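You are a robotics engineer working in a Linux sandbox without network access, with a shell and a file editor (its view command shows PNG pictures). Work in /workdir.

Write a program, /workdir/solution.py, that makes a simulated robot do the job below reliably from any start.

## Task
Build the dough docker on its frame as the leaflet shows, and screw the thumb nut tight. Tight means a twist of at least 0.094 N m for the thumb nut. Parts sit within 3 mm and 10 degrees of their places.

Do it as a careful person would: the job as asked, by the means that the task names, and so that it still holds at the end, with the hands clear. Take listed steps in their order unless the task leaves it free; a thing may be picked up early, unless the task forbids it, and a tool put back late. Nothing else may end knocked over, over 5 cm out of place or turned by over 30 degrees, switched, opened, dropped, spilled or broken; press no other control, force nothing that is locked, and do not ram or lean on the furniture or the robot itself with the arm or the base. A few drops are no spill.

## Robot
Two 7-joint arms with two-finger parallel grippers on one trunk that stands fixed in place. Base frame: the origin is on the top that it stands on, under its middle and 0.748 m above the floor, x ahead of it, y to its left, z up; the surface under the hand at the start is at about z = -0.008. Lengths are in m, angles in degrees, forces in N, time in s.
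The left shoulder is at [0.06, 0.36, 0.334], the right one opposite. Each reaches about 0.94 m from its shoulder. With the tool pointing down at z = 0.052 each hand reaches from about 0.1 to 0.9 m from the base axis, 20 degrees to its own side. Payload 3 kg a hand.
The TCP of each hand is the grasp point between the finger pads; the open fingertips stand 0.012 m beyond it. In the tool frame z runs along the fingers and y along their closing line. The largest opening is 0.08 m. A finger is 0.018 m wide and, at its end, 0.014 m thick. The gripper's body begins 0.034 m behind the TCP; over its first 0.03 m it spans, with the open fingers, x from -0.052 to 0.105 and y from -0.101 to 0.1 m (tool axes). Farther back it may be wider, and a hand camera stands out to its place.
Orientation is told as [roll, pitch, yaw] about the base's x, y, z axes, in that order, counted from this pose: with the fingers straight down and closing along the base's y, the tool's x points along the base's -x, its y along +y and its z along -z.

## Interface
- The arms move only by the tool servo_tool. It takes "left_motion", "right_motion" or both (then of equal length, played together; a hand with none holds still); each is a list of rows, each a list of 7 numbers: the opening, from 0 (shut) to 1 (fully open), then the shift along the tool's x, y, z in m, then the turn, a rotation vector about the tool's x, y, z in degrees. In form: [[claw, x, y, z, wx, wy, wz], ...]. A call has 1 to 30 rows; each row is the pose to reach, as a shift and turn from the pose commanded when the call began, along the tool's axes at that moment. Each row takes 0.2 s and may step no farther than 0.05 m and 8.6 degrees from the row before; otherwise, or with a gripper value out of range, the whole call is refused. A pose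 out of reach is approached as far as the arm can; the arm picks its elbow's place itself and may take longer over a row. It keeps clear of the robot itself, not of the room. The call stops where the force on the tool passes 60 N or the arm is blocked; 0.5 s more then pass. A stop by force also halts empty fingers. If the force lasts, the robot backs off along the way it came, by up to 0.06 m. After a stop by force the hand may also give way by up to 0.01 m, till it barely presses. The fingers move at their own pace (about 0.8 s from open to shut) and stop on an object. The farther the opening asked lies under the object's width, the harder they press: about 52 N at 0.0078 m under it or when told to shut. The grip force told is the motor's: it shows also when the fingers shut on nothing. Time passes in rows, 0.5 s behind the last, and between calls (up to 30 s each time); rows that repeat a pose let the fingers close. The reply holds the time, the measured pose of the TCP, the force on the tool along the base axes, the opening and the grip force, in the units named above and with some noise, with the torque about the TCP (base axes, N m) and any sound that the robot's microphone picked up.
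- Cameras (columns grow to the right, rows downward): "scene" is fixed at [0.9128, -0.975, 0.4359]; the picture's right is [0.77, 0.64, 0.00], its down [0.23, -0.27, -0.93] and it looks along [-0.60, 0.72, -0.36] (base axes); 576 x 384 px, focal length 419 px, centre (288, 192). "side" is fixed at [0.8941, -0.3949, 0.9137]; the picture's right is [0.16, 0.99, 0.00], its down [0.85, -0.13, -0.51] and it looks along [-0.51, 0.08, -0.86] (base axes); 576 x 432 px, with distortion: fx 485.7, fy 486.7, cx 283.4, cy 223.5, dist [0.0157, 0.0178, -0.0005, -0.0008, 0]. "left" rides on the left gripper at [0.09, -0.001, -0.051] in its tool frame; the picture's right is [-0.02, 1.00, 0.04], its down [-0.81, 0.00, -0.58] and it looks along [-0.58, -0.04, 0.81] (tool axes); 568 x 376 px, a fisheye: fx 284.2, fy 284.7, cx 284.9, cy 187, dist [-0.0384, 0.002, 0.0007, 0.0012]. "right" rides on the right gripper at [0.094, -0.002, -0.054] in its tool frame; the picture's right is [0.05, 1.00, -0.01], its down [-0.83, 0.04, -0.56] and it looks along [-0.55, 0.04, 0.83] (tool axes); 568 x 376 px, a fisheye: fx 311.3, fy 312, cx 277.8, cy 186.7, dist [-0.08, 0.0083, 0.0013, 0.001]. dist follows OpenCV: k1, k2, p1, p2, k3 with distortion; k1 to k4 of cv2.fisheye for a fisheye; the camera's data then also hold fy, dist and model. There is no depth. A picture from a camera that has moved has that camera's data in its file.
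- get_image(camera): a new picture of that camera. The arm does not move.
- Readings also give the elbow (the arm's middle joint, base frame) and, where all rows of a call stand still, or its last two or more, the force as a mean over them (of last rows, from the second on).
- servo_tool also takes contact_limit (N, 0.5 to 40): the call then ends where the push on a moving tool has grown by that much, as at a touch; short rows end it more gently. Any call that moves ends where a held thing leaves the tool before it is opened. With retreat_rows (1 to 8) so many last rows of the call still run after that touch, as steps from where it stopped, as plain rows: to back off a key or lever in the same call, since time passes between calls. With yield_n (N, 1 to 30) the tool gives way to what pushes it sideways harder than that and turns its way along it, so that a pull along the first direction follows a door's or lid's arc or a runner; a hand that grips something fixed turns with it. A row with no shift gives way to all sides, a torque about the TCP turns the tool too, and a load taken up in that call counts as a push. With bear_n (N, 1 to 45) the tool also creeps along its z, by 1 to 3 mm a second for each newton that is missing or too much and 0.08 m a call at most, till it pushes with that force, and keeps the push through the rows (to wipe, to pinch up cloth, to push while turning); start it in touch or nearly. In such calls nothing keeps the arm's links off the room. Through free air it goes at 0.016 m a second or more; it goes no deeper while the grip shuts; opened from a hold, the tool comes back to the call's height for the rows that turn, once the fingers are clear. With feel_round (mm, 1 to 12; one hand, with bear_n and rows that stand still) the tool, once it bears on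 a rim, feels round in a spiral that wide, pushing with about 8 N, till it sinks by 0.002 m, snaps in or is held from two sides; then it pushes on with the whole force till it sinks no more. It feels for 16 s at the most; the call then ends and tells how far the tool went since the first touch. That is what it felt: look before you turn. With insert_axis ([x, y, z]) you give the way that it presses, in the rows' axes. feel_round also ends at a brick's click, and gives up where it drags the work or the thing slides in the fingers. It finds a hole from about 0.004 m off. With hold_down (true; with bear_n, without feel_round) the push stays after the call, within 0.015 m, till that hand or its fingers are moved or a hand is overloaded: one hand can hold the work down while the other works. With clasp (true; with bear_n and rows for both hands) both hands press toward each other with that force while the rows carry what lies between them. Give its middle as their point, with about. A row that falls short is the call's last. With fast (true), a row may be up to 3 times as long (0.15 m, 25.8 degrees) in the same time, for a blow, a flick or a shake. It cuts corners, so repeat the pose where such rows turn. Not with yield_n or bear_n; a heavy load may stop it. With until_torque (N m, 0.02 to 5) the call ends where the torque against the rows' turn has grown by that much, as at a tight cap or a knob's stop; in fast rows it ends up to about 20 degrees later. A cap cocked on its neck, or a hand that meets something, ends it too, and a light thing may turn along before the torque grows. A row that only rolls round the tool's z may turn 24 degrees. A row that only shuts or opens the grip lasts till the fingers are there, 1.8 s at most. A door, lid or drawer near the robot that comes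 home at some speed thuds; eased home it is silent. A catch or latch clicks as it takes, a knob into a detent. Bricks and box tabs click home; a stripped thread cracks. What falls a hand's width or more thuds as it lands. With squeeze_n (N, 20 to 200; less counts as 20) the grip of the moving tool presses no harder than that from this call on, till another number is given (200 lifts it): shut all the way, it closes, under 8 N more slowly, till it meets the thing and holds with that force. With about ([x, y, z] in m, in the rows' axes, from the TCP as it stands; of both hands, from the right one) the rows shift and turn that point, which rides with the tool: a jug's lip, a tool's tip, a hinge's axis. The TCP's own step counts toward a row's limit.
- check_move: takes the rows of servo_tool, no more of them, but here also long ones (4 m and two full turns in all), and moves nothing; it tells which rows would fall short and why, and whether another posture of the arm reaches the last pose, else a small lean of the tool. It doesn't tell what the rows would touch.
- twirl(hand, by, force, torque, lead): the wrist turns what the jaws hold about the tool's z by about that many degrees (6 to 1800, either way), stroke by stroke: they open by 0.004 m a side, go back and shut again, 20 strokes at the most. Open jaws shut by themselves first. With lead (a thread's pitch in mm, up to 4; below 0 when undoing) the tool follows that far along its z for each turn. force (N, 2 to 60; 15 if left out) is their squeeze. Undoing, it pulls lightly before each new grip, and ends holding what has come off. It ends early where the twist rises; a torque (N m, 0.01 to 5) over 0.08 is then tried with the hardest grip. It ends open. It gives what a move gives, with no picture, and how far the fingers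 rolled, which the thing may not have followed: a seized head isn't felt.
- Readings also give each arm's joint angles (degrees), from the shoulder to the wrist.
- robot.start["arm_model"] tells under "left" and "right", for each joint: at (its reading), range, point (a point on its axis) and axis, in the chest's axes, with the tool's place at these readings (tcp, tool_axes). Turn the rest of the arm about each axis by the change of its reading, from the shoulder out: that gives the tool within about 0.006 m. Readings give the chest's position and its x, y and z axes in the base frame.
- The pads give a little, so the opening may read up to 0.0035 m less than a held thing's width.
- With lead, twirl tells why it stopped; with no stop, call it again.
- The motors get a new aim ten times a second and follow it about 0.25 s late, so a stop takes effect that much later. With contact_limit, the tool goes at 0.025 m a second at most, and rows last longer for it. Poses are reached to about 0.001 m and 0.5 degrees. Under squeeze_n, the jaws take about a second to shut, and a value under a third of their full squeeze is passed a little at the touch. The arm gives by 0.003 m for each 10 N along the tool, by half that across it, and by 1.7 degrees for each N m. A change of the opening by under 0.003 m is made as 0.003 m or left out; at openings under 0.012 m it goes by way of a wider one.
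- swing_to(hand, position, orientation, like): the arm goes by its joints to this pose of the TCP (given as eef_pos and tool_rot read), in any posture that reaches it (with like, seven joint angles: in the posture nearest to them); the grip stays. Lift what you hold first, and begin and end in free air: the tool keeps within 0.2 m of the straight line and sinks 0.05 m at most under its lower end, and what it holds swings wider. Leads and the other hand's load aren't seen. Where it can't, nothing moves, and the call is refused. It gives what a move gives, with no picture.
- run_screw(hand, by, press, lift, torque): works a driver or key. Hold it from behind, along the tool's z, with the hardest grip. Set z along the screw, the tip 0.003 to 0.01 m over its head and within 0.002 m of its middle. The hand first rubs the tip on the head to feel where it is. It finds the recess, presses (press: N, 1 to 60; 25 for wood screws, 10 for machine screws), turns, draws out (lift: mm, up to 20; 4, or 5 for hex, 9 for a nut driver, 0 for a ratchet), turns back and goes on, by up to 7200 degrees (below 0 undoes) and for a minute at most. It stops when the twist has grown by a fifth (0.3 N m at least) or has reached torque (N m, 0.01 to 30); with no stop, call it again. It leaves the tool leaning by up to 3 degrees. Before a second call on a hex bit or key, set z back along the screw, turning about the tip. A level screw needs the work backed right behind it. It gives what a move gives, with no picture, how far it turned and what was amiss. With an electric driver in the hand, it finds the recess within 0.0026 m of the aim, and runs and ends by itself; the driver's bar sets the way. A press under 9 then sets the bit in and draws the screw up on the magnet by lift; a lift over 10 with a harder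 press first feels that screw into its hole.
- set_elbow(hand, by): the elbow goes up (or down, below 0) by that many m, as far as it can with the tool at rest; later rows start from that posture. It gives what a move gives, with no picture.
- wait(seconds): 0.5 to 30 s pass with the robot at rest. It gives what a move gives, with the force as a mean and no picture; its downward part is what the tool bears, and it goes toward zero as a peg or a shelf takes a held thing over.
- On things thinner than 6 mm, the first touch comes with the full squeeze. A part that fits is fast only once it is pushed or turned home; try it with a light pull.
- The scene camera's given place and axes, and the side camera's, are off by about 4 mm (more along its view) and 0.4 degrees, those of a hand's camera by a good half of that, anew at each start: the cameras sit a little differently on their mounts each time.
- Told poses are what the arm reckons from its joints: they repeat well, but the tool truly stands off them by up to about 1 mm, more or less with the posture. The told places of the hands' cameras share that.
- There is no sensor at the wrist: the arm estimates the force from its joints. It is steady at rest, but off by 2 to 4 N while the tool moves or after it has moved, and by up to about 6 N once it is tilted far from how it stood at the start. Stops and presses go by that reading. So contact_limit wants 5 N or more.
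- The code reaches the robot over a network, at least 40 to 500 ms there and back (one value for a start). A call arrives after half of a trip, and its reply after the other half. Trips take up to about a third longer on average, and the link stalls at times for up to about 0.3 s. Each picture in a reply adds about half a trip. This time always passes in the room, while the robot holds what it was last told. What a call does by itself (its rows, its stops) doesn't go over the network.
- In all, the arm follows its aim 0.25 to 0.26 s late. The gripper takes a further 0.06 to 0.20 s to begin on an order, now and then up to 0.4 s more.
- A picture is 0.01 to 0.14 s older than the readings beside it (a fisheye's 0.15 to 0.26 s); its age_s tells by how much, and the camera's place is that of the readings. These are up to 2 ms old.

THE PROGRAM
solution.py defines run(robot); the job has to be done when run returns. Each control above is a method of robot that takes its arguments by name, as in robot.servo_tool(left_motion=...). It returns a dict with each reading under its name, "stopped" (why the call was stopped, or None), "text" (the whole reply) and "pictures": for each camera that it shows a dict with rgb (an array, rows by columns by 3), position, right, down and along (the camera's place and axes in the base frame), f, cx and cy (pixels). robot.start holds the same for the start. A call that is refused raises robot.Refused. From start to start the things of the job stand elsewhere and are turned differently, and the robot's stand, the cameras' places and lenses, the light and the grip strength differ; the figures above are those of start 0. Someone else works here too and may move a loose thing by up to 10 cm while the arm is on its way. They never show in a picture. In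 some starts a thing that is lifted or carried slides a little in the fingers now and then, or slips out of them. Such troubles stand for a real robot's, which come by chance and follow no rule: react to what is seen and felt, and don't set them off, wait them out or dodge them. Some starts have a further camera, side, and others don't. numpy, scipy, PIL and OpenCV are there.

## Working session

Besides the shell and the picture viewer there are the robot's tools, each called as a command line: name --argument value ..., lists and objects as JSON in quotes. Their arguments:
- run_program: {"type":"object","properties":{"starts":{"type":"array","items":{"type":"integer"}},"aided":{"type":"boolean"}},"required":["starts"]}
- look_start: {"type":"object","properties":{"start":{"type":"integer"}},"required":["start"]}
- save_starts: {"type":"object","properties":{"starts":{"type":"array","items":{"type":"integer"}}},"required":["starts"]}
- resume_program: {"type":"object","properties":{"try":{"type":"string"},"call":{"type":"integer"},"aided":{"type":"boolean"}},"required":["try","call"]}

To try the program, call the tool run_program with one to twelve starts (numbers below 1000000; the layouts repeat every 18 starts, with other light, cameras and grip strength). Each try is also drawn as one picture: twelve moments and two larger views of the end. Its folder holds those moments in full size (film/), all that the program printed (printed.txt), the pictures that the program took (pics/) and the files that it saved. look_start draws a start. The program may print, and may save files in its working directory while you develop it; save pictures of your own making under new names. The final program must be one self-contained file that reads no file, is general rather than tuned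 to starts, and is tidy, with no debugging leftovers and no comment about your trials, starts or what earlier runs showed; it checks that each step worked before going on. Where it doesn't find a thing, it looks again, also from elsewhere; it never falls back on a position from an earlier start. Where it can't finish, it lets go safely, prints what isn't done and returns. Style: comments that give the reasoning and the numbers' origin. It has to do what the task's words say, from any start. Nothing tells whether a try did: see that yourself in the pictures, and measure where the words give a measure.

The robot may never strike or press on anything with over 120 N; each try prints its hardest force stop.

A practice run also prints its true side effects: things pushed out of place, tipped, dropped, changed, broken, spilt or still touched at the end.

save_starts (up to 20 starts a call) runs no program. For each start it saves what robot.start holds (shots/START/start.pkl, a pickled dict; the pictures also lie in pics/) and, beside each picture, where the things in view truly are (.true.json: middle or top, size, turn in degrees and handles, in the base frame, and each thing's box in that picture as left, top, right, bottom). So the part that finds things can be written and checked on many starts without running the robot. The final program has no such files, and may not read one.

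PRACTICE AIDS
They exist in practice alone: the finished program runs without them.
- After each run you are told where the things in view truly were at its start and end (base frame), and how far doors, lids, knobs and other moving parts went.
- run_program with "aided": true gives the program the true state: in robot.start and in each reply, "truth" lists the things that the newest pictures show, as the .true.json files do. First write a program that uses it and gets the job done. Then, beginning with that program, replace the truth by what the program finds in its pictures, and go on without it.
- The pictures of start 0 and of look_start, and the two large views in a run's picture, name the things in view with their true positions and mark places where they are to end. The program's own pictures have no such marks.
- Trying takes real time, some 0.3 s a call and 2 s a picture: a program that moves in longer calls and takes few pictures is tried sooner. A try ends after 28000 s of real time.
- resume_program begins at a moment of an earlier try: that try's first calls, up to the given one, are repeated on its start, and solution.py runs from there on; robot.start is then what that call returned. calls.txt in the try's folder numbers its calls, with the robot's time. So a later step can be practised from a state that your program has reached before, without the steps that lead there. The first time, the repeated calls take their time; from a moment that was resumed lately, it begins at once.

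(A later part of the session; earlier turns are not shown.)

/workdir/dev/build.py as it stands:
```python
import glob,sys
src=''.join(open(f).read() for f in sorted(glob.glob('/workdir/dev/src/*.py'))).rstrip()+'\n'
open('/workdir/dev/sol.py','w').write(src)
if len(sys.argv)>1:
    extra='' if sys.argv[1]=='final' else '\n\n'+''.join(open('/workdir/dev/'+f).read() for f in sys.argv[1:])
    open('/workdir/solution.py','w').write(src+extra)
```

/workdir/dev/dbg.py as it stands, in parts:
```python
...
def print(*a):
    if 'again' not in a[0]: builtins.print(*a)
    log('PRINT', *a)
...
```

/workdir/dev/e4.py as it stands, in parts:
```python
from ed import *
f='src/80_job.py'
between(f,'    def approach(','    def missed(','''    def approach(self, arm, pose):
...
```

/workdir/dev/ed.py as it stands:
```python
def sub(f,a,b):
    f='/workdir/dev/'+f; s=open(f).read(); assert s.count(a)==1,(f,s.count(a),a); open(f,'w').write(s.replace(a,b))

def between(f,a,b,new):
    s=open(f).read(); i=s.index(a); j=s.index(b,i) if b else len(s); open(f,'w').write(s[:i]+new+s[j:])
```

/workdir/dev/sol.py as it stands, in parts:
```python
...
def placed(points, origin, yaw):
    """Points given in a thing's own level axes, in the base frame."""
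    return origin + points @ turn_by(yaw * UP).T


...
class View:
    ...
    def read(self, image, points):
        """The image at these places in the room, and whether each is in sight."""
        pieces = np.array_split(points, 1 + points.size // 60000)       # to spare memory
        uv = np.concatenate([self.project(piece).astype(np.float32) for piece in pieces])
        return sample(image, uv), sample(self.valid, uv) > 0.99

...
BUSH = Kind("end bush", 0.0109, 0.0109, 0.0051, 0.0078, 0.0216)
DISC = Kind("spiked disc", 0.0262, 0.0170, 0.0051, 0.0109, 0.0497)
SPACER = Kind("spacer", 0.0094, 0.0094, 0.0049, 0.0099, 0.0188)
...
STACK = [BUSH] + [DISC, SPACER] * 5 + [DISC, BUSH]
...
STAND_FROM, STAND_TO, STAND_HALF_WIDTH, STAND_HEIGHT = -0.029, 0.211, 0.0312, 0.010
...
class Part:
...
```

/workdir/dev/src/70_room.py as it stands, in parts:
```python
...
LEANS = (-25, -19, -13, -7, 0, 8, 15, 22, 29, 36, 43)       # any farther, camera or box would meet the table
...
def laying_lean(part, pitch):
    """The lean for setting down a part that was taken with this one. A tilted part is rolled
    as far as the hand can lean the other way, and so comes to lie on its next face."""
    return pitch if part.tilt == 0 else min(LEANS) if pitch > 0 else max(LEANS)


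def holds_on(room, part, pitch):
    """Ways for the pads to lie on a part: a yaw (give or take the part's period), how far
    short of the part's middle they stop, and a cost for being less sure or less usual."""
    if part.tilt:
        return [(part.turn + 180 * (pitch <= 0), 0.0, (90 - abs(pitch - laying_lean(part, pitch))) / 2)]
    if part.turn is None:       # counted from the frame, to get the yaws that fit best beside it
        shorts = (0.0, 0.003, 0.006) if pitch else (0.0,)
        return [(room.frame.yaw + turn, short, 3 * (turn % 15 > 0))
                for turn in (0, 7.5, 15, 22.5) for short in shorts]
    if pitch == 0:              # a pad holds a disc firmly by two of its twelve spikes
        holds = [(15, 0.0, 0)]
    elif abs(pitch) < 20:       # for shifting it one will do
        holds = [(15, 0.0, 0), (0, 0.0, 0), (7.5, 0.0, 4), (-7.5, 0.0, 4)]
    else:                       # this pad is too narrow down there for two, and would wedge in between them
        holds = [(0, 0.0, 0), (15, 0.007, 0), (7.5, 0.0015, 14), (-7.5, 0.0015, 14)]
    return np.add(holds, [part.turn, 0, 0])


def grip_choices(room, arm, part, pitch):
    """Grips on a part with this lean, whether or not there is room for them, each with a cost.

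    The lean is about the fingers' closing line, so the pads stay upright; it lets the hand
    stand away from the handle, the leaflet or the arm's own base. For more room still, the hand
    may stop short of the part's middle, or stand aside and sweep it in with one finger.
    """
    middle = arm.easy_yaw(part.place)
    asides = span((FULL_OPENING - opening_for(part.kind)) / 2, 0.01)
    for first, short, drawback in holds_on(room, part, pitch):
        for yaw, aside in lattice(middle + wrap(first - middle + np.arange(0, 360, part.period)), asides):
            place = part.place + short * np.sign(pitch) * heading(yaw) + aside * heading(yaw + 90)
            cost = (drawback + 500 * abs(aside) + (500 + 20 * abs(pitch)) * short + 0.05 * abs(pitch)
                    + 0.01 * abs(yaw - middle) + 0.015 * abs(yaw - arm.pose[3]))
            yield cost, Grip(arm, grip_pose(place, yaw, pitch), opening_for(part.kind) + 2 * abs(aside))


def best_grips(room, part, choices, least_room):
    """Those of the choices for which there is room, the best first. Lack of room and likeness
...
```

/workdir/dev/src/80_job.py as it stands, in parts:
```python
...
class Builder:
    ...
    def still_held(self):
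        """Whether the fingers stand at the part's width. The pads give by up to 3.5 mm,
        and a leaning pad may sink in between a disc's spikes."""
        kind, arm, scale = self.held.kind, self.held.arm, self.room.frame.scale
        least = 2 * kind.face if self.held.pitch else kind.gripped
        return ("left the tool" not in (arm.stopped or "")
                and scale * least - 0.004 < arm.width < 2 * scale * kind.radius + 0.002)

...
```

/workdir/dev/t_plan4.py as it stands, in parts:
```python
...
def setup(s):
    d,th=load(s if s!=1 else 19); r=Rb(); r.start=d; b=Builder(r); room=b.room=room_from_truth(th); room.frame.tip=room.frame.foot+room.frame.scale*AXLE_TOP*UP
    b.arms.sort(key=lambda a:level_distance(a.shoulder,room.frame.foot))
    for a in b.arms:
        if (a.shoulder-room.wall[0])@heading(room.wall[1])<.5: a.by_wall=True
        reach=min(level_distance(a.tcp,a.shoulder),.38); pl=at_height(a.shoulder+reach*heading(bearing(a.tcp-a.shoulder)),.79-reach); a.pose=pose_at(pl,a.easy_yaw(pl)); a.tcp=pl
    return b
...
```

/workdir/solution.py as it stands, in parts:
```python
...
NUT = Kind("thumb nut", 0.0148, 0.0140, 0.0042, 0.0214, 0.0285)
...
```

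run_program --starts '[411,413,414,415,416,417,418,419,420,421,422,423]'

```text
start 411: the program ran to its end; ended at 1069 s after 606 calls; force stops 0; side effects: none; picture: runs/036_start411/film.png
truly, at the start (base frame, m): end bush middle [0.414, -0.494, 0.004], turned 68.0 degrees; spiked disc middle [0.109, -0.054, 0.005], turned 154.0 degrees; spacer middle [0.42, -0.319, 0.005], turned 154.0 degrees; spiked disc middle [0.476, -0.196, 0.005], turned -58.0 degrees; spacer middle [0.167, -0.202, 0.005], turned -94.0 degrees; spiked disc middle [0.336, -0.267, 0.005], turned 18.0 degrees; spacer middle [0.272, -0.434, 0.005], turned 111.0 degrees; spiked disc middle [0.446, -0.094, 0.005], turned -166.0 degrees; spacer middle [0.618, -0.198, 0.005], turned 81.0 degrees; spiked disc middle [0.637, -0.4, 0.005], turned -72.0 degrees; spacer middle [0.264, -0.279, 0.005], turned -72.0 degrees; spiked disc middle [0.217, -0.132, 0.005], turned 37.0 degrees; end bush middle [0.596, -0.305, 0.004], turned 72.0 degrees; thumb nut middle [0.412, -0.371, 0.01], turned -19.0 degrees; leaflet middle [0.617, 0.028, 0.13], turned -45.0 degrees; docker frame middle [0.454, -0.261, 0.09], turned -46.0 degrees
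truly, at the end (base frame, m): end bush middle [0.39, -0.193, 0.153], turned 68.0 degrees; spiked disc middle [0.39, -0.193, 0.124], turned 165.0 degrees; spacer middle [0.389, -0.193, 0.055], turned 157.0 degrees; spiked disc middle [0.389, -0.194, 0.045], turned 135.0 degrees; spacer middle [0.39, -0.193, 0.094], turned -85.0 degrees; spiked disc middle [0.389, -0.193, 0.065], turned 165.0 degrees; spacer middle [0.39, -0.193, 0.134], turned 123.0 degrees; spiked disc middle [0.39, -0.193, 0.084], turned -135.0 degrees; spacer middle [0.39, -0.193, 0.114], turned 85.0 degrees; spiked disc middle [0.39, -0.193, 0.144], turned 165.0 degrees; spacer middle [0.389, -0.193, 0.075], turned -47.0 degrees; spiked disc middle [0.39, -0.193, 0.104], turned 16.0 degrees; end bush middle [0.389, -0.194, 0.036], turned -13.0 degrees; thumb nut middle [0.39, -0.193, 0.169], turned -12.0 degrees
Trying again: the spiked disc is no longer where it was.
Trying again: the spiked disc has slid in the fingers.
Trying again: the spiked disc slipped out of the fingers.
All parts are on the axle, and the thumb nut is tight.

start 413: the program ran to its end; ended at 1214 s after 662 calls; force stops 0; side effects: none; picture: runs/036_start413/film.png
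truly, at the start (base frame, m): end bush middle [0.595, -0.143, -0.002], turned 83.0 degrees; spiked disc middle [0.217, 0.017, 0.0], turned -38.0 degrees; spacer middle [0.44, -0.44, -0.001], turned -106.0 degrees; spiked disc middle [0.351, -0.105, 0.0], turned 17.0 degrees; spacer middle [0.646, -0.39, -0.001], turned 107.0 degrees; spiked disc middle [0.146, -0.106, 0.0], turned 116.0 degrees; spacer middle [0.427, -0.138, -0.001], turned 108.0 degrees; spiked disc middle [0.462, -0.055, 0.0], turned 149.0 degrees; spacer middle [0.473, -0.401, -0.001], turned 38.0 degrees; spiked disc middle [0.317, -0.26, 0.0], turned -135.0 degrees; spacer middle [0.707, -0.296, -0.001], turned -99.0 degrees; spiked disc middle [0.194, -0.349, 0.0], turned -124.0 degrees; end bush middle [0.558, -0.324, -0.002], turned -132.0 degrees; thumb nut middle [0.563, -0.195, 0.005], turned -3.0 degrees; leaflet middle [0.664, 0.037, 0.119], turned -48.0 degrees; docker frame middle [0.463, -0.223, 0.09], turned -39.0 degrees
truly, at the end (base frame, m): end bush middle [0.388, -0.162, 0.033], turned 142.0 degrees; spiked disc middle [0.388, -0.162, 0.084], turned -39.0 degrees; spacer middle [0.388, -0.161, 0.094], turned -107.0 degrees; spiked disc middle [0.388, -0.162, 0.042], turned -69.0 degrees; spacer middle [0.389, -0.161, 0.136], turned 105.0 degrees; spiked disc middle [0.388, -0.162, 0.105], turned 141.0 degrees; spacer middle [0.388, -0.162, 0.052], turned 94.0 degrees; spiked disc middle [0.388, -0.162, 0.063], turned 143.0 degrees; spacer middle [0.388, -0.162, 0.073], turned 37.0 degrees; spiked disc middle [0.389, -0.161, 0.147], turned -130.0 degrees; spacer middle [0.389, -0.161, 0.115], turned -99.0 degrees; spiked disc middle [0.389, -0.161, 0.126], turned 170.0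 degrees; end bush middle [0.389, -0.16, 0.156], turned -128.0 degrees; thumb nut middle [0.389, -0.16, 0.174], turned -164.0 degrees
Trying again: the spiked disc slipped out of the fingers.
Trying again: the spiked disc has slid in the fingers.
Trying again: the spiked disc slipped out of the fingers.
Trying again: the spiked disc was not seen clearly.
All parts are on the axle, and the thumb nut is tight.

start 414: the program ran to its end; ended at 1118 s after 585 calls; force stops 0; side effects: none; picture: runs/036_start414/film.png
truly, at the start (base frame, m): end bush middle [0.317, -0.448, -0.004], turned 95.0 degrees; spiked disc middle [0.587, -0.561, -0.003], turned 28.0 degrees; spacer middle [0.435, -0.219, -0.003], turned 34.0 degrees; spiked disc middle [0.279, 0.019, -0.003], turned -107.0 degrees; spacer middle [0.056, -0.202, -0.003], turned -129.0 degrees; spiked disc middle [0.154, 0.028, -0.003], turned -106.0 degrees; spacer middle [0.375, -0.415, -0.003], turned 46.0 degrees; spiked disc middle [0.546, -0.235, -0.003], turned -8.0 degrees; spacer middle [0.329, -0.361, -0.003], turned -158.0 degrees; spiked disc middle [0.364, -0.137, -0.003], turned 54.0 degrees; spacer middle [0.665, -0.52, -0.003], turned -127.0 degrees; spiked disc middle [0.281, -0.126, -0.003], turned -72.0 degrees; end bush middle [0.379, -0.311, -0.004], turned -104.0 degrees; thumb nut middle [0.217, -0.211, 0.002], turned -175.0 degrees; docker frame middle [0.438, -0.287, 0.083], turned -43.0 degrees; leaflet middle [0.687, -0.055, 0.125], turned -40.0 degrees
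truly, at the end (base frame, m): end bush middle [0.37, -0.222, 0.146], turned 135.0 degrees; spiked disc middle [0.37, -0.222, 0.137], turned 48.0 degrees; spacer middle [0.369, -0.223, 0.067], turned 145.0 degrees; spiked disc middle [0.369, -0.222, 0.097], turned -134.0 degrees; spacer middle [0.369, -0.223, 0.107], turned -112.0 degrees; spiked disc middle [0.369, -0.222, 0.117], turned -162.0 degrees; spacer middle [0.369, -0.223, 0.087], turned 48.0 degrees; spiked disc middle [0.369, -0.223, 0.077], turned -132.0 degrees; spacer middle [0.369, -0.223, 0.047], turned 170.0 degrees; spiked disc middle [0.369, -0.223, 0.037], turned -12.0 degrees; spacer middle [0.37, -0.222, 0.127], turned -126.0 degrees; spiked disc middle [0.369, -0.222, 0.057], turned -102.0 degrees; end bush middle [0.369, -0.223, 0.028], turned -105.0 degrees; thumb nut middle [0.37, -0.222, 0.163], turned 173.0 degrees
Trying again: the spiked disc has slid in the fingers.
Trying again: the end bush has slid in the fingers.
All parts are on the axle, and the thumb nut is tight.

start 415: the program ran to its end; ended at 1053 s after 567 calls; force stops 0; side effects: none; picture: runs/036_start415/film.png
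truly, at the start (base frame, m): end bush middle [0.175, 0.117, 0.002], turned -106.0 degrees; spiked disc middle [0.725, 0.427, 0.003], turned -64.0 degrees; spacer middle [0.313, 0.014, 0.003], turned -180.0 degrees; spiked disc middle [0.519, 0.343, 0.003], turned 88.0 degrees; spacer middle [0.103, 0.168, 0.003], turned 31.0 degrees; spiked disc middle [0.53, 0.244, 0.003], turned -141.0 degrees; spacer middle [0.246, -0.014, 0.003], turned 170.0 degrees; spiked disc middle [0.661, 0.165, 0.003], turned 172.0 degrees; spacer middle [0.293, 0.332, 0.003], turned -70.0 degrees; spiked disc middle [0.466, 0.458, 0.003], turned -84.0 degrees; spacer middle [0.248, 0.248, 0.003], turned -169.0 degrees; spiked disc middle [0.316, 0.253, 0.003], turned -135.0 degrees; end bush middle [0.446, 0.07, 0.002], turned -150.0 degrees; thumb nut middle [0.579, 0.321, 0.008], turned -76.0 degrees; leaflet middle [0.525, -0.121, 0.13], turned -150.0 degrees; docker frame middle [0.337, 0.117, 0.091], turned -141.0 degrees
truly, at the end (base frame, m): end bush middle [0.41, 0.176, 0.156], turned -108.0 degrees; spiked disc middle [0.41, 0.176, 0.147], turned -82.0 degrees; spacer middle [0.41, 0.176, 0.075], turned -140.0 degrees; spiked disc middle [0.41, 0.176, 0.085], turned 67.0 degrees; spacer middle [0.41, 0.176, 0.137], turned 30.0 degrees; spiked disc middle [0.41, 0.176, 0.065], turned -110.0 degrees; spacer middle [0.41, 0.176, 0.116], turned 161.0 degrees; spiked disc middle [0.411, 0.175, 0.106], turned 158.0 degrees; spacer middle [0.41, 0.175, 0.096], turned -66.0 degrees; spiked disc middle [0.41, 0.176, 0.126], turned -82.0 degrees; spacer middle [0.41, 0.176, 0.055], turned -126.0 degrees; spiked disc middle [0.41, 0.175, 0.044], turned -141.0 degrees; end bush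 middle [0.41, 0.176, 0.035], turned -30.0 degrees; thumb nut middle [0.41, 0.175, 0.173], turned 62.0 degrees
Trying again: the spiked disc is no longer where it was.
All parts are on the axle, and the thumb nut is tight.

start 416: the program ran to its end; ended at 1054 s after 559 calls; force stops 0; side effects: none; picture: runs/036_start416/film.png
truly, at the start (base frame, m): end bush middle [0.329, -0.065, 0.001], turned -99.0 degrees; spiked disc middle [0.273, -0.19, 0.002], turned -95.0 degrees; spacer middle [0.455, -0.154, 0.002], turned 7.0 degrees; spiked disc middle [0.441, 0.189, 0.002], turned -125.0 degrees; spacer middle [0.494, -0.43, 0.002], turned -27.0 degrees; spiked disc middle [0.118, -0.063, 0.002], turned -19.0 degrees; spacer middle [0.333, -0.488, 0.002], turned -8.0 degrees; spiked disc middle [0.451, -0.035, 0.002], turned -46.0 degrees; spacer middle [0.259, -0.269, 0.002], turned 104.0 degrees; spiked disc middle [0.533, -0.264, 0.002], turned -22.0 degrees; spacer middle [0.336, -0.436, 0.002], turned 48.0 degrees; spiked disc middle [0.265, -0.445, 0.002], turned 90.0 degrees; end bush middle [0.564, -0.155, 0.001], turned -12.0 degrees; thumb nut middle [0.517, 0.078, 0.007], turned 137.0 degrees; docker frame middle [0.399, -0.259, 0.088], turned -86.0 degrees; leaflet middle [0.715, -0.21, 0.124], turned -81.0 degrees
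truly, at the end (base frame, m): end bush middle [0.393, -0.165, 0.033], turned 19.0 degrees; spiked disc middle [0.392, -0.165, 0.042], turned -56.0 degrees; spacer middle [0.393, -0.165, 0.052], turned -161.0 degrees; spiked disc middle [0.393, -0.165, 0.142], turned -146.0 degrees; spacer middle [0.393, -0.165, 0.112], turned -27.0 degrees; spiked disc middle [0.393, -0.166, 0.102], turned -116.0 degrees; spacer middle [0.393, -0.166, 0.132], turned 7.0 degrees; spiked disc middle [0.393, -0.165, 0.062], turned -53.0 degrees; spacer middle [0.393, -0.165, 0.072], turned 153.0 degrees; spiked disc middle [0.393, -0.165, 0.082], turned -25.0 degrees; spacer middle [0.393, -0.165, 0.092], turned 93.0 degrees; spiked disc middle [0.393, -0.165, 0.122], turned 154.0 degrees; end bush middle [0.393, -0.165, 0.151], turned 63.0 degrees; thumb nut middle [0.393, -0.165, 0.168], turned -76.0 degrees
All parts are on the axle, and the thumb nut is tight.

start 417: the program ran to its end; ended at 1237 s after 584 calls; force stops 0; side effects: none; picture: runs/036_start417/film.png
truly, at the start (base frame, m): end bush middle [0.218, 0.135, -0.001], turned 149.0 degrees; spiked disc middle [0.645, 0.457, 0.0], turned -118.0 degrees; spacer middle [0.367, 0.244, 0.0], turned -59.0 degrees; spiked disc middle [0.683, 0.282, 0.0], turned 159.0 degrees; spacer middle [0.373, 0.058, 0.0], turned 126.0 degrees; spiked disc middle [0.54, 0.26, 0.0], turned -165.0 degrees; spacer middle [0.408, 0.103, 0.0], turned 130.0 degrees; spiked disc middle [0.58, 0.178, 0.0], turned -57.0 degrees; spacer middle [0.299, 0.224, 0.0], turned -132.0 degrees; spiked disc middle [0.333, 0.323, 0.0], turned -47.0 degrees; spacer middle [0.109, 0.135, 0.0], turned -137.0 degrees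; spiked disc middle [0.431, 0.426, 0.0], turned -50.0 degrees; end bush middle [0.275, 0.01, -0.001], turned 23.0 degrees; thumb nut middle [0.182, 0.186, 0.006], turned 114.0 degrees; docker frame middle [0.362, 0.139, 0.088], turned -138.0 degrees; leaflet middle [0.61, -0.101, 0.118], turned -141.0 degrees
truly, at the end (base frame, m): end bush middle [0.433, 0.202, 0.032], turned 150.0 degrees; spiked disc middle [0.434, 0.201, 0.144], turned -122.0 degrees; spacer middle [0.433, 0.202, 0.052], turned -45.0 degrees; spiked disc middle [0.434, 0.201, 0.123], turned 171.0 degrees; spacer middle [0.433, 0.201, 0.113], turned 116.0 degrees; spiked disc middle [0.434, 0.201, 0.082], turned -167.0 degrees; spacer middle [0.434, 0.201, 0.072], turned -156.0 degrees; spiked disc middle [0.433, 0.202, 0.041], turned -49.0 degrees; spacer middle [0.434, 0.201, 0.093], turned -68.0 degrees; spiked disc middle [0.433, 0.202, 0.062], turned 42.0 degrees; spacer middle [0.434, 0.201, 0.133], turned -153.0 degrees; spiked disc middle [0.433, 0.201, 0.103], turned -44.0 degrees; end bush middle [0.434, 0.201, 0.153], turned 46.0 degrees; thumb nut middle [0.434, 0.201, 0.17], turned 123.0 degrees
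Trying again: the spiked disc is no longer where it was.
All parts are on the axle, and the thumb nut is tight.

start 418: the program ran to its end; ended at 1221 s after 580 calls; force stops 0; side effects: none; picture: runs/036_start418/film.png
truly, at the start (base frame, m): end bush middle [0.451, -0.083, -0.002], turned 6.0 degrees; spiked disc middle [0.184, 0.006, -0.001], turned 31.0 degrees; spacer middle [0.547, -0.264, -0.001], turned 86.0 degrees; spiked disc middle [0.124, -0.188, -0.001], turned 106.0 degrees; spacer middle [0.713, -0.251, -0.001], turned 115.0 degrees; spiked disc middle [0.121, -0.08, -0.001], turned 76.0 degrees; spacer middle [0.262, -0.062, -0.001], turned 168.0 degrees; spiked disc middle [0.367, -0.025, -0.001], turned -29.0 degrees; spacer middle [0.194, -0.249, -0.001], turned -35.0 degrees; spiked disc middle [0.279, 0.144, -0.001], turned -33.0 degrees; spacer middle [0.568, -0.094, -0.001], turned 93.0 degrees; spiked disc middle [0.496, -0.363, -0.001], turned -66.0 degrees; end bush middle [0.489, -0.137, -0.002], turned -40.0 degrees; thumb nut middle [0.306, -0.232, 0.004], turned -21.0 degrees; leaflet middle [0.63, 0.081, 0.126], turned -48.0 degrees; docker frame middle [0.41, -0.194, 0.089], turned -49.0 degrees
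truly, at the end (base frame, m): end bush middle [0.346, -0.121, 0.032], turned 37.0 degrees; spiked disc middle [0.346, -0.121, 0.062], turned 12.0 degrees; spacer middle [0.346, -0.122, 0.114], turned 132.0 degrees; spiked disc middle [0.346, -0.122, 0.104], turned -107.0 degrees; spacer middle [0.346, -0.122, 0.135], turned 116.0 degrees; spiked disc middle [0.346, -0.122, 0.083], turned -19.0 degrees; spacer middle [0.346, -0.122, 0.052], turned 156.0 degrees; spiked disc middle [0.346, -0.122, 0.041], turned -79.0 degrees; spacer middle [0.346, -0.121, 0.072], turned -3.0 degrees; spiked disc middle [0.346, -0.122, 0.125], turned -48.0 degrees; spacer middle [0.346, -0.122, 0.093], turned 124.0 degrees; spiked disc middle [0.346, -0.122, 0.146], turned -48.0 degrees; end bush middle [0.345, -0.122, 0.155], turned -39.0 degrees; thumb nut middle [0.345, -0.122, 0.172], turned -80.0 degrees
Trying again: the thumb nut was not seen clearly.
All parts are on the axle, and the thumb nut is tight.

start 419: the program ran to its end; ended at 1111 s after 610 calls; force stops 0; side effects: none; picture: runs/036_start419/film.png
truly, at the start (base frame, m): end bush middle [0.223, 0.008, -0.004], turned 17.0 degrees; spiked disc middle [0.586, 0.461, -0.002], turned 179.0 degrees; spacer middle [0.337, 0.251, -0.003], turned 37.0 degrees; spiked disc middle [0.487, 0.392, -0.002], turned 94.0 degrees; spacer middle [0.307, 0.035, -0.003], turned 119.0 degrees; spiked disc middle [0.38, 0.358, -0.002], turned -55.0 degrees; spacer middle [0.436, 0.175, -0.003], turned 90.0 degrees; spiked disc middle [0.457, 0.08, -0.002], turned 161.0 degrees; spacer middle [0.217, 0.289, -0.003], turned 33.0 degrees; spiked disc middle [0.469, 0.491, -0.002], turned -88.0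 degrees; spacer middle [0.288, 0.346, -0.003], turned -145.0 degrees; spiked disc middle [0.186, 0.169, -0.002], turned 21.0 degrees; end bush middle [0.485, 0.183, -0.004], turned 92.0 degrees; thumb nut middle [0.388, 0.046, 0.003], turned -55.0 degrees; leaflet middle [0.565, -0.042, 0.128], turned -131.0 degrees; docker frame middle [0.321, 0.148, 0.091], turned -133.0 degrees
truly, at the end (base frame, m): end bush middle [0.39, 0.22, 0.16], turned 32.0 degrees; spiked disc middle [0.39, 0.22, 0.15], turned 166.0 degrees; spacer middle [0.39, 0.22, 0.139], turned 63.0 degrees; spiked disc middle [0.39, 0.22, 0.085], turned 76.0 degrees; spacer middle [0.39, 0.22, 0.117], turned -32.0 degrees; spiked disc middle [0.39, 0.22, 0.041], turned -44.0 degrees; spacer middle [0.39, 0.22, 0.074], turned 179.0 degrees; spiked disc middle [0.39, 0.221, 0.063], turned 138.0 degrees; spacer middle [0.39, 0.22, 0.096], turned -146.0 degrees; spiked disc middle [0.39, 0.22, 0.128], turned 17.0 degrees; spacer middle [0.39, 0.221, 0.052], turned -166.0 degrees; spiked disc middle [0.39, 0.22, 0.107], turned 107.0 degrees; end bush middle [0.39, 0.22, 0.032], turned 90.0 degrees; thumb nut middle [0.39, 0.22, 0.178], turned -140.0 degrees
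Trying again: the spiked disc is no longer where it was.
Trying again: the spiked disc is no longer where it was.
Trying again: the spacer is no longer where it was.
All parts are on the axle, and the thumb nut is tight.

start 420: the program ran to its end; ended at 1050 s after 568 calls; force stops 0; side effects: none; picture: runs/036_start420/film.png
truly, at the start (base frame, m): end bush middle [0.383, -0.454, -0.002], turned 99.0 degrees; spiked disc middle [0.174, 0.102, -0.001], turned 66.0 degrees; spacer middle [0.312, -0.329, -0.001], turned 130.0 degrees; spiked disc middle [0.315, -0.08, -0.001], turned -141.0 degrees; spacer middle [0.461, -0.086, -0.001], turned 135.0 degrees; spiked disc middle [0.143, -0.025, -0.001], turned -175.0 degrees; spacer middle [0.589, -0.328, -0.001], turned -135.0 degrees; spiked disc middle [0.255, -0.413, -0.001], turned -36.0 degrees; spacer middle [0.566, -0.192, -0.001], turned 76.0 degrees; spiked disc middle [0.24, -0.102, -0.001], turned 174.0 degrees; spacer middle [0.521, -0.167, -0.001], turned -31.0 degrees; spiked disc middle [0.189, -0.225, -0.001], turned -77.0 degrees; end bush middle [0.44, -0.198, -0.002], turned 1.0 degrees; thumb nut middle [0.585, -0.246, 0.005], turned -158.0 degrees; leaflet middle [0.658, -0.019, 0.127], turned -49.0 degrees; docker frame middle [0.399, -0.226, 0.09], turned -45.0 degrees
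truly, at the end (base frame, m): end bush middle [0.329, -0.154, 0.157], turned 99.0 degrees; spiked disc middle [0.328, -0.154, 0.148], turned 45.0 degrees; spacer middle [0.328, -0.154, 0.074], turned 115.0 degrees; spiked disc middle [0.328, -0.154, 0.042], turned -105.0 degrees; spacer middle [0.328, -0.154, 0.052], turned 151.0 degrees; spiked disc middle [0.328, -0.154, 0.105], turned 136.0 degrees; spacer middle [0.328, -0.154, 0.137], turned -90.0 degrees; spiked disc middle [0.328, -0.154, 0.126], turned -75.0 degrees; spacer middle [0.328, -0.154, 0.116], turned 90.0 degrees; spiked disc middle [0.328, -0.154, 0.063], turned 166.0 degrees; spacer middle [0.328, -0.154, 0.095], turned 45.0 degrees; spiked disc middle [0.328, -0.154, 0.084], turned 45.0 degrees; end bush middle [0.328, -0.154, 0.032], turned 106.0 degrees; thumb nut middle [0.329, -0.154, 0.175], turned -95.0 degrees
Trying again: the spacer was not seen clearly.
All parts are on the axle, and the thumb nut is tight.

start 421: the program ran to its end; ended at 1161 s after 603 calls; force stops 0; side effects: none; picture: runs/036_start421/film.png
truly, at the start (base frame, m): end bush middle [0.431, -0.022, -0.005], turned -165.0 degrees; spiked disc middle [0.239, 0.538, -0.004], turned -101.0 degrees; spacer middle [0.28, -0.037, -0.004], turned -90.0 degrees; spiked disc middle [0.261, 0.649, -0.004], turned 152.0 degrees; spacer middle [0.373, -0.056, -0.004], turned -168.0 degrees; spiked disc middle [0.271, 0.444, -0.004], turned 152.0 degrees; spacer middle [0.376, 0.059, -0.004], turned 31.0 degrees; spiked disc middle [0.505, 0.434, -0.004], turned -81.0 degrees; spacer middle [0.487, 0.176, -0.004], turned 30.0 degrees; spiked disc middle [0.526, 0.285, -0.004], turned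 -161.0 degrees; spacer middle [0.291, 0.07, -0.004], turned 159.0 degrees; spiked disc middle [0.462, 0.588, -0.004], turned -171.0 degrees; end bush middle [0.332, 0.371, -0.005], turned 37.0 degrees; thumb nut middle [0.252, 0.289, 0.001], turned 9.0 degrees; docker frame middle [0.392, 0.247, 0.08], turned -96.0 degrees; leaflet middle [0.715, 0.373, 0.131], turned -97.0 degrees
truly, at the end (base frame, m): end bush middle [0.402, 0.336, 0.027], turned 152.0 degrees; spiked disc middle [0.401, 0.336, 0.113], turned -136.0 degrees; spacer middle [0.401, 0.336, 0.123], turned -64.0 degrees; spiked disc middle [0.401, 0.336, 0.133], turned 113.0 degrees; spacer middle [0.401, 0.336, 0.104], turned -150.0 degrees; spiked disc middle [0.401, 0.336, 0.074], turned 145.0 degrees; spacer middle [0.401, 0.336, 0.065], turned 29.0 degrees; spiked disc middle [0.402, 0.336, 0.055], turned -99.0 degrees; spacer middle [0.401, 0.336, 0.045], turned 129.0 degrees; spiked disc middle [0.402, 0.336, 0.035], turned 174.0 degrees; spacer middle [0.401, 0.336, 0.084], turned -170.0 degrees; spiked disc middle [0.401, 0.336, 0.094], turned 173.0 degrees; end bush middle [0.401, 0.336, 0.142], turned -5.0 degrees; thumb nut middle [0.401, 0.336, 0.158], turned -100.0 degrees
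Trying again: the end bush slipped out of the fingers.
Trying again: the spiked disc slipped out of the fingers.
All parts are on the axle, and the thumb nut is tight.

start 422: the program ran to its end; ended at 980 s after 588 calls; force stops 0; side effects: none; picture: runs/036_start422/film.png
truly, at the start (base frame, m): end bush middle [0.432, 0.37, 0.001], turned -96.0 degrees; spiked disc middle [0.765, 0.302, 0.003], turned 68.0 degrees; spacer middle [0.209, 0.026, 0.002], turned 125.0 degrees; spiked disc middle [0.657, 0.245, 0.003], turned -48.0 degrees; spacer middle [0.577, 0.323, 0.002], turned 161.0 degrees; spiked disc middle [0.467, 0.054, 0.003], turned 168.0 degrees; spacer middle [0.314, 0.017, 0.002], turned -97.0 degrees; spiked disc middle [0.184, 0.178, 0.003], turned 65.0 degrees; spacer middle [0.018, 0.144, 0.002], turned 124.0 degrees; spiked disc middle [0.409, 0.004, 0.003], turned 139.0 degrees; spacer middle [0.332, -0.035, 0.002], turned 68.0 degrees; spiked disc middle [0.466, 0.45, 0.003], turned 38.0 degrees; end bush middle [0.263, 0.038, 0.001], turned -10.0 degrees; thumb nut middle [0.378, 0.263, 0.008], turned -163.0 degrees; leaflet middle [0.632, -0.068, 0.131], turned -139.0 degrees; docker frame middle [0.363, 0.125, 0.086], turned -141.0 degrees
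truly, at the end (base frame, m): end bush middle [0.38, 0.363, 0.001], turned -96.0 degrees; spiked disc middle [0.765, 0.302, 0.003], turned 68.0 degrees; spacer middle [0.435, 0.18, 0.11], turned 156.0 degrees; spiked disc middle [0.435, 0.18, 0.08], turned -52.0 degrees; spacer middle [0.434, 0.181, 0.051], turned 161.0 degrees; spiked disc middle [0.434, 0.181, 0.042], turned -173.0 degrees; spacer middle [0.434, 0.18, 0.071], turned 70.0 degrees; spiked disc middle [0.435, 0.18, 0.1], turned 69.0 degrees; spacer middle [0.273, 0.048, 0.006], turned -138.0 degrees; spiked disc middle [0.434, 0.181, 0.061], turned -110.0 degrees; spacer middle [0.435, 0.18, 0.09], turned 115.0 degrees; spiked disc middle [0.435, 0.18, 0.119], turned 39.0 degrees; end bush middle [0.434, 0.181, 0.033], turned 74.0 degrees; thumb nut middle [0.378, 0.263, 0.008], turned -163.0 degrees
Trying again: the fingers did not close on the end bush.
Trying again: the spacer slipped out of the fingers.
Trying again: no hand can get at the spacer.
Trying again: no hand can get at the spacer.
Trying again: no hand can get at the spacer.
Trying again: no hand can get at the spacer.
Trying again: no hand can get at the spacer.
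Trying again: no hand can get at the spacer.
Trying again: no hand can get at the spacer.
Trying again: no hand can get at the spacer.
Not done: no spacer was found that a hand can pick up. Still to be fitted: spacer, spiked disc, end bush, thumb nut.

start 423: the program ran to its end; ended at 870 s after 477 calls; force stops 0; side effects: none; picture: runs/036_start423/film.png
truly, at the start (base frame, m): end bush middle [0.575, -0.256, -0.005], turned -153.0 degrees; spiked disc middle [0.284, -0.108, -0.004], turned -93.0 degrees; spacer middle [0.696, -0.343, -0.004], turned 91.0 degrees; spiked disc middle [0.189, 0.024, -0.004], turned 55.0 degrees; spacer middle [0.649, -0.41, -0.004], turned 37.0 degrees; spiked disc middle [0.402, -0.112, -0.004], turned -105.0 degrees; spacer middle [0.418, -0.296, -0.004], turned 48.0 degrees; spiked disc middle [0.409, 0.031, -0.004], turned 70.0 degrees; spacer middle [0.495, -0.097, -0.004], turned 50.0 degrees; spiked disc middle [0.691, -0.56, -0.004], turned -148.0 degrees; spacer middle [0.564, -0.143, -0.004], turned 77.0 degrees; spiked disc middle [0.285, -0.284, -0.004], turned -151.0 degrees; end bush middle [0.651, -0.343, -0.005], turned -26.0 degrees; thumb nut middle [0.457, -0.408, 0.001], turned -63.0 degrees; docker frame middle [0.5, -0.294, 0.084], turned -49.0 degrees; leaflet middle [0.738, -0.058, 0.129], turned -47.0 degrees
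truly, at the end (base frame, m): end bush middle [0.437, -0.221, 0.028], turned 174.0 degrees; spiked disc middle [0.438, -0.22, 0.078], turned -109.0 degrees; spacer middle [0.438, -0.22, 0.129], turned 120.0 degrees; spiked disc middle [0.438, -0.22, 0.119], turned 42.0 degrees; spacer middle [0.438, -0.22, 0.109], turned 67.0 degrees; spiked disc middle [0.437, -0.221, 0.037], turned -109.0 degrees; spacer middle [0.437, -0.221, 0.048], turned 79.0 degrees; spiked disc middle [0.438, -0.22, 0.099], turned 70.0 degrees; spacer middle [0.438, -0.22, 0.068], turned 6.0 degrees; spiked disc middle [0.439, -0.22, 0.14], turned -139.0 degrees; spacer middle [0.438, -0.22, 0.088], turned 60.0 degrees; spiked disc middle [0.437, -0.221, 0.058], turned -137.0 degrees; end bush middle [0.439, -0.22, 0.149], turned -25.0 degrees; thumb nut middle [0.439, -0.219, 0.166], turned -131.0 degrees
Trying again: the spiked disc is no longer where it was.
All parts are on the axle, and the thumb nut is tight.
```

```bash
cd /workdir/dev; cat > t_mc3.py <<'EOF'
from t_plan4 import *; import collections,sol
if sys.argv[1]=='old': s=open('src_bak8/70_room.py').read(); exec(s[s.index('def holds_on'):s.index('def grip_choices')],vars(sol))
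rng=np.random.default_rng(0); C=collections.Counter(); N=collections.Counter()
for s in range(18):
    b=setup(s); room=b.room; fr=room.frame
    for i in range(12):
        kind,tilt=[(SPACER,90),(BUSH,90),(SPACER,0),(DISC,0)][i%4]; turn=rng.choice([0,90,rng.uniform(0,180)]); room.stacked=STACK[:5]
        n=0 if i>=8 else rng.choice([90,-90]); a=np.radians(turn-n)
        ext=(kind.radius*abs(np.sin(a))+kind.height/2*abs(np.cos(a)) if tilt else kind.radius)+rng.uniform(0,.008)
        q=np.array([STAND_TO+ext,rng.uniform(-.03,.03),0] if n==0 else [rng.uniform(STAND_FROM,STAND_TO),np.sign(n)*(STAND_HALF_WIDTH+ext),0])
        p=Part(kind,placed(q*fr.scale,fr.foot,fr.yaw),tilt,fr.yaw+turn if tilt or kind is DISC else None); p.attempts=6; room.loose=[p]
        g=next(best_grips(room,p,[(c,g) for a in b.arms for pitch in LEANS for c,g in grip_choices(room,a,p,pitch)],-.0035),None)
        key=('rim' if tilt else kind.name[-4:],'end' if n==0 else 'side'); N[key]+=1; C[key]+=g is not None
print(sys.argv[1],{k:'%d/%d'%(C[k],N[k]) for k in sorted(N)})
EOF
python3 - <<'EOF'
from ed import *
between('/workdir/dev/src/70_room.py','''    if part.tilt:
        return [(part.turn + 180''','''        return [(room.frame.yaw + turn''','''    shorts = (0.0, 0.003, 0.006) if pitch else (0.0,)
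    if part.tilt:
        holds = [(180 * (pitch <= 0), (90 - abs(pitch - laying_lean(part, pitch))) / 2),
                 (90, 60), (-90, 60)]       # by its faces it is not righted, but at least brought into the open
        return [(part.turn + turn, short, cost) for turn, cost in holds for short in shorts]
    if part.turn is None:       # counted from the frame, to get the yaws that fit best beside it
''')
sub('src/80_job.py','''        least = 2 * kind.face if self.held.pitch else kind.gripped
''','''        least = kind.height if self.held.source[0].tilt else 2 * kind.face if self.held.pitch else kind.gripped
''')
sub('src/80_job.py','''        """Whether the fingers stand at the part's width. The pads give by up to 3.5 mm,
        and a leaning pad may sink in between a disc's spikes."""''','''        """Whether the fingers stand at the part's width. The pads give by up to 3.5 mm, a leaning
        pad may sink in between a disc's spikes, and a tilted part may be held by its faces."""''')
EOF
python3 build.py; export OMP_NUM_THREADS=1; timeout 570 python3 t_mc3.py old > /tmp/a.txt 2>&1 & timeout 570 python3 t_mc3.py new > /tmp/b.txt 2>&1; wait; tail -3 /tmp/a.txt /tmp/b.txt 2>/dev/null || cat /tmp/a.txt /tmp/b.txt
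```

```text
(no output)
```

```bash
cd /workdir/dev; grep -n "by its faces" src/*.py | cut -c1-90; export OMP_NUM_THREADS=1; python3 t_mc3.py old > /tmp/a.txt 2>&1 & python3 t_mc3.py new > /tmp/b.txt 2>&1; wait; cat /tmp/a.txt /tmp/b.txt
```

```text
src/70_room.py:222:                 (90, 60), (-90, 60)]       # by its faces it is not ri
src/80_job.py:261:        pad may sink in between a disc's spikes, and a tilted part may b
Still running in the background as job /tmp/bash_jobs.1000/b484201cfd2a (pid 13922).
```

```bash
cat /tmp/a.txt /tmp/b.txt; cat /workdir/dev/x_tip2.py
```

```text
old {('acer', 'end'): '18/18', ('acer', 'side'): '30/36', ('disc', 'end'): '18/18', ('disc', 'side'): '35/36', ('rim', 'end'): '9/36', ('rim', 'side'): '5/72'}
new {('acer', 'end'): '18/18', ('acer', 'side'): '30/36', ('disc', 'end'): '18/18', ('disc', 'side'): '35/36', ('rim', 'end'): '29/36', ('rim', 'side'): '40/72'}
import os
def build(s):
    s.survey(.38); arm = s.arms[0]; room = s.room; rng = np.random.default_rng(int(abs(room.frame.foot[0]) * 1e6))
    def ok(p, op): return arm.may_reach(np.array(p)).all() and clearance(room.obstacles(), arm, np.array(p), op).min() > .012 and arm.bends(np.array(p))[0][:, 1].max() < 150
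    done = []
    for kind, n, low in ((NUT, rng.integers(1, 3), -25), (BUSH, 1, -31), (BUSH, 1, -31), (SPACER, 1, -25)):
        part = min((p for p in room.loose if p.kind is kind and p not in done), key=lambda p: abs(level_distance(p.place, arm.shoulder) - .55), default=None)
        if part is None: continue
        try: s.pick(part)
        except Retry: continue
        if s.held.arm is not arm: s.set_down(); continue
        op = opening_for(kind)
        spot, yaw = next((sp, y) for sp in s.free_spots(arm) for y in arm.easy_yaw(sp) + rng.permutation([0, 30, -30, 60, -60, 90, -90]) if ok([grip_pose(sp + d * heading(y), y, p) for p in (-30, 0, 43, s.held.pitch) for d in (0, -.04)], op))
        g = grip_pose(spot, yaw, s.held.pitch); assert s.travel(arm, hover_over(g)); s.lower_hand(arm, raised(g, .001)); s.let_go(); s.go(arm, hover_over(g))
        for i in range(n):
            g = grip_pose(spot, yaw, 43); s.travel(arm, hover_over(g)); t = near_truth(arm.look(), kind.name, spot); spot = at_height(t['centre'], room.table_z) if t else spot
            g = grip_pose(spot, yaw, 43); s.lower_hand(arm, g); arm.set_fingers(0, squeeze_n=30); s.go(arm, hover_over(g))
            g = grip_pose(spot, yaw, low); s.go(arm, hover_over(g)); s.lower_hand(arm, raised(g, .001)); arm.set_fingers(op); s.go(arm, hover_over(g))
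        t = near_truth(arm.look(), kind.name, spot); builtins.print(kind.name, t and t['tilt'], end='; ')
        done.append(Part(kind, at_height(t['centre'], room.table_z) if t else spot)); room.loose.append(done[-1])
    for p in list(room.loose):
        if p in done: room.loose.remove(p)
        elif p.kind is SPACER: p.failures = 9
    s.park(arm)
    for kind in (BUSH, SPACER, BUSH, NUT): s.add(kind)
Builder.build = build
```

```bash
cd /workdir/dev; python3 - <<'EOF'
s=open('x_tip2.py').read()
s=s.replace("((NUT, rng.integers(1, 3), -25), (BUSH, 1, -31), (BUSH, 1, -31), (SPACER, 1, -25))","((BUSH, 1, -31), (BUSH, 1, -31), (SPACER, 1, -25), (SPACER, 1, -25))").replace("p.failures = 9","p.attempts = 9").replace("(BUSH, SPACER, BUSH, NUT)","(BUSH, SPACER, BUSH, SPACER)")
s+='''
_ho = holds_on; MODE = {}
def holds_on(room, part, pitch):
    hs = _ho(room, part, pitch)
    if not part.tilt or part.laid: return hs
    face = MODE.setdefault(part, (len(MODE) + (room.frame.foot[1] > 0)) % 2)
    return [h for h in hs if (h[2] == 60) == face and h[1] > (.002 if face else .005)]
'''
open('x_tip3.py','w').write(s)
EOF
python3 build.py dbg.py x_tip3.py
```

```text
(no output)
```

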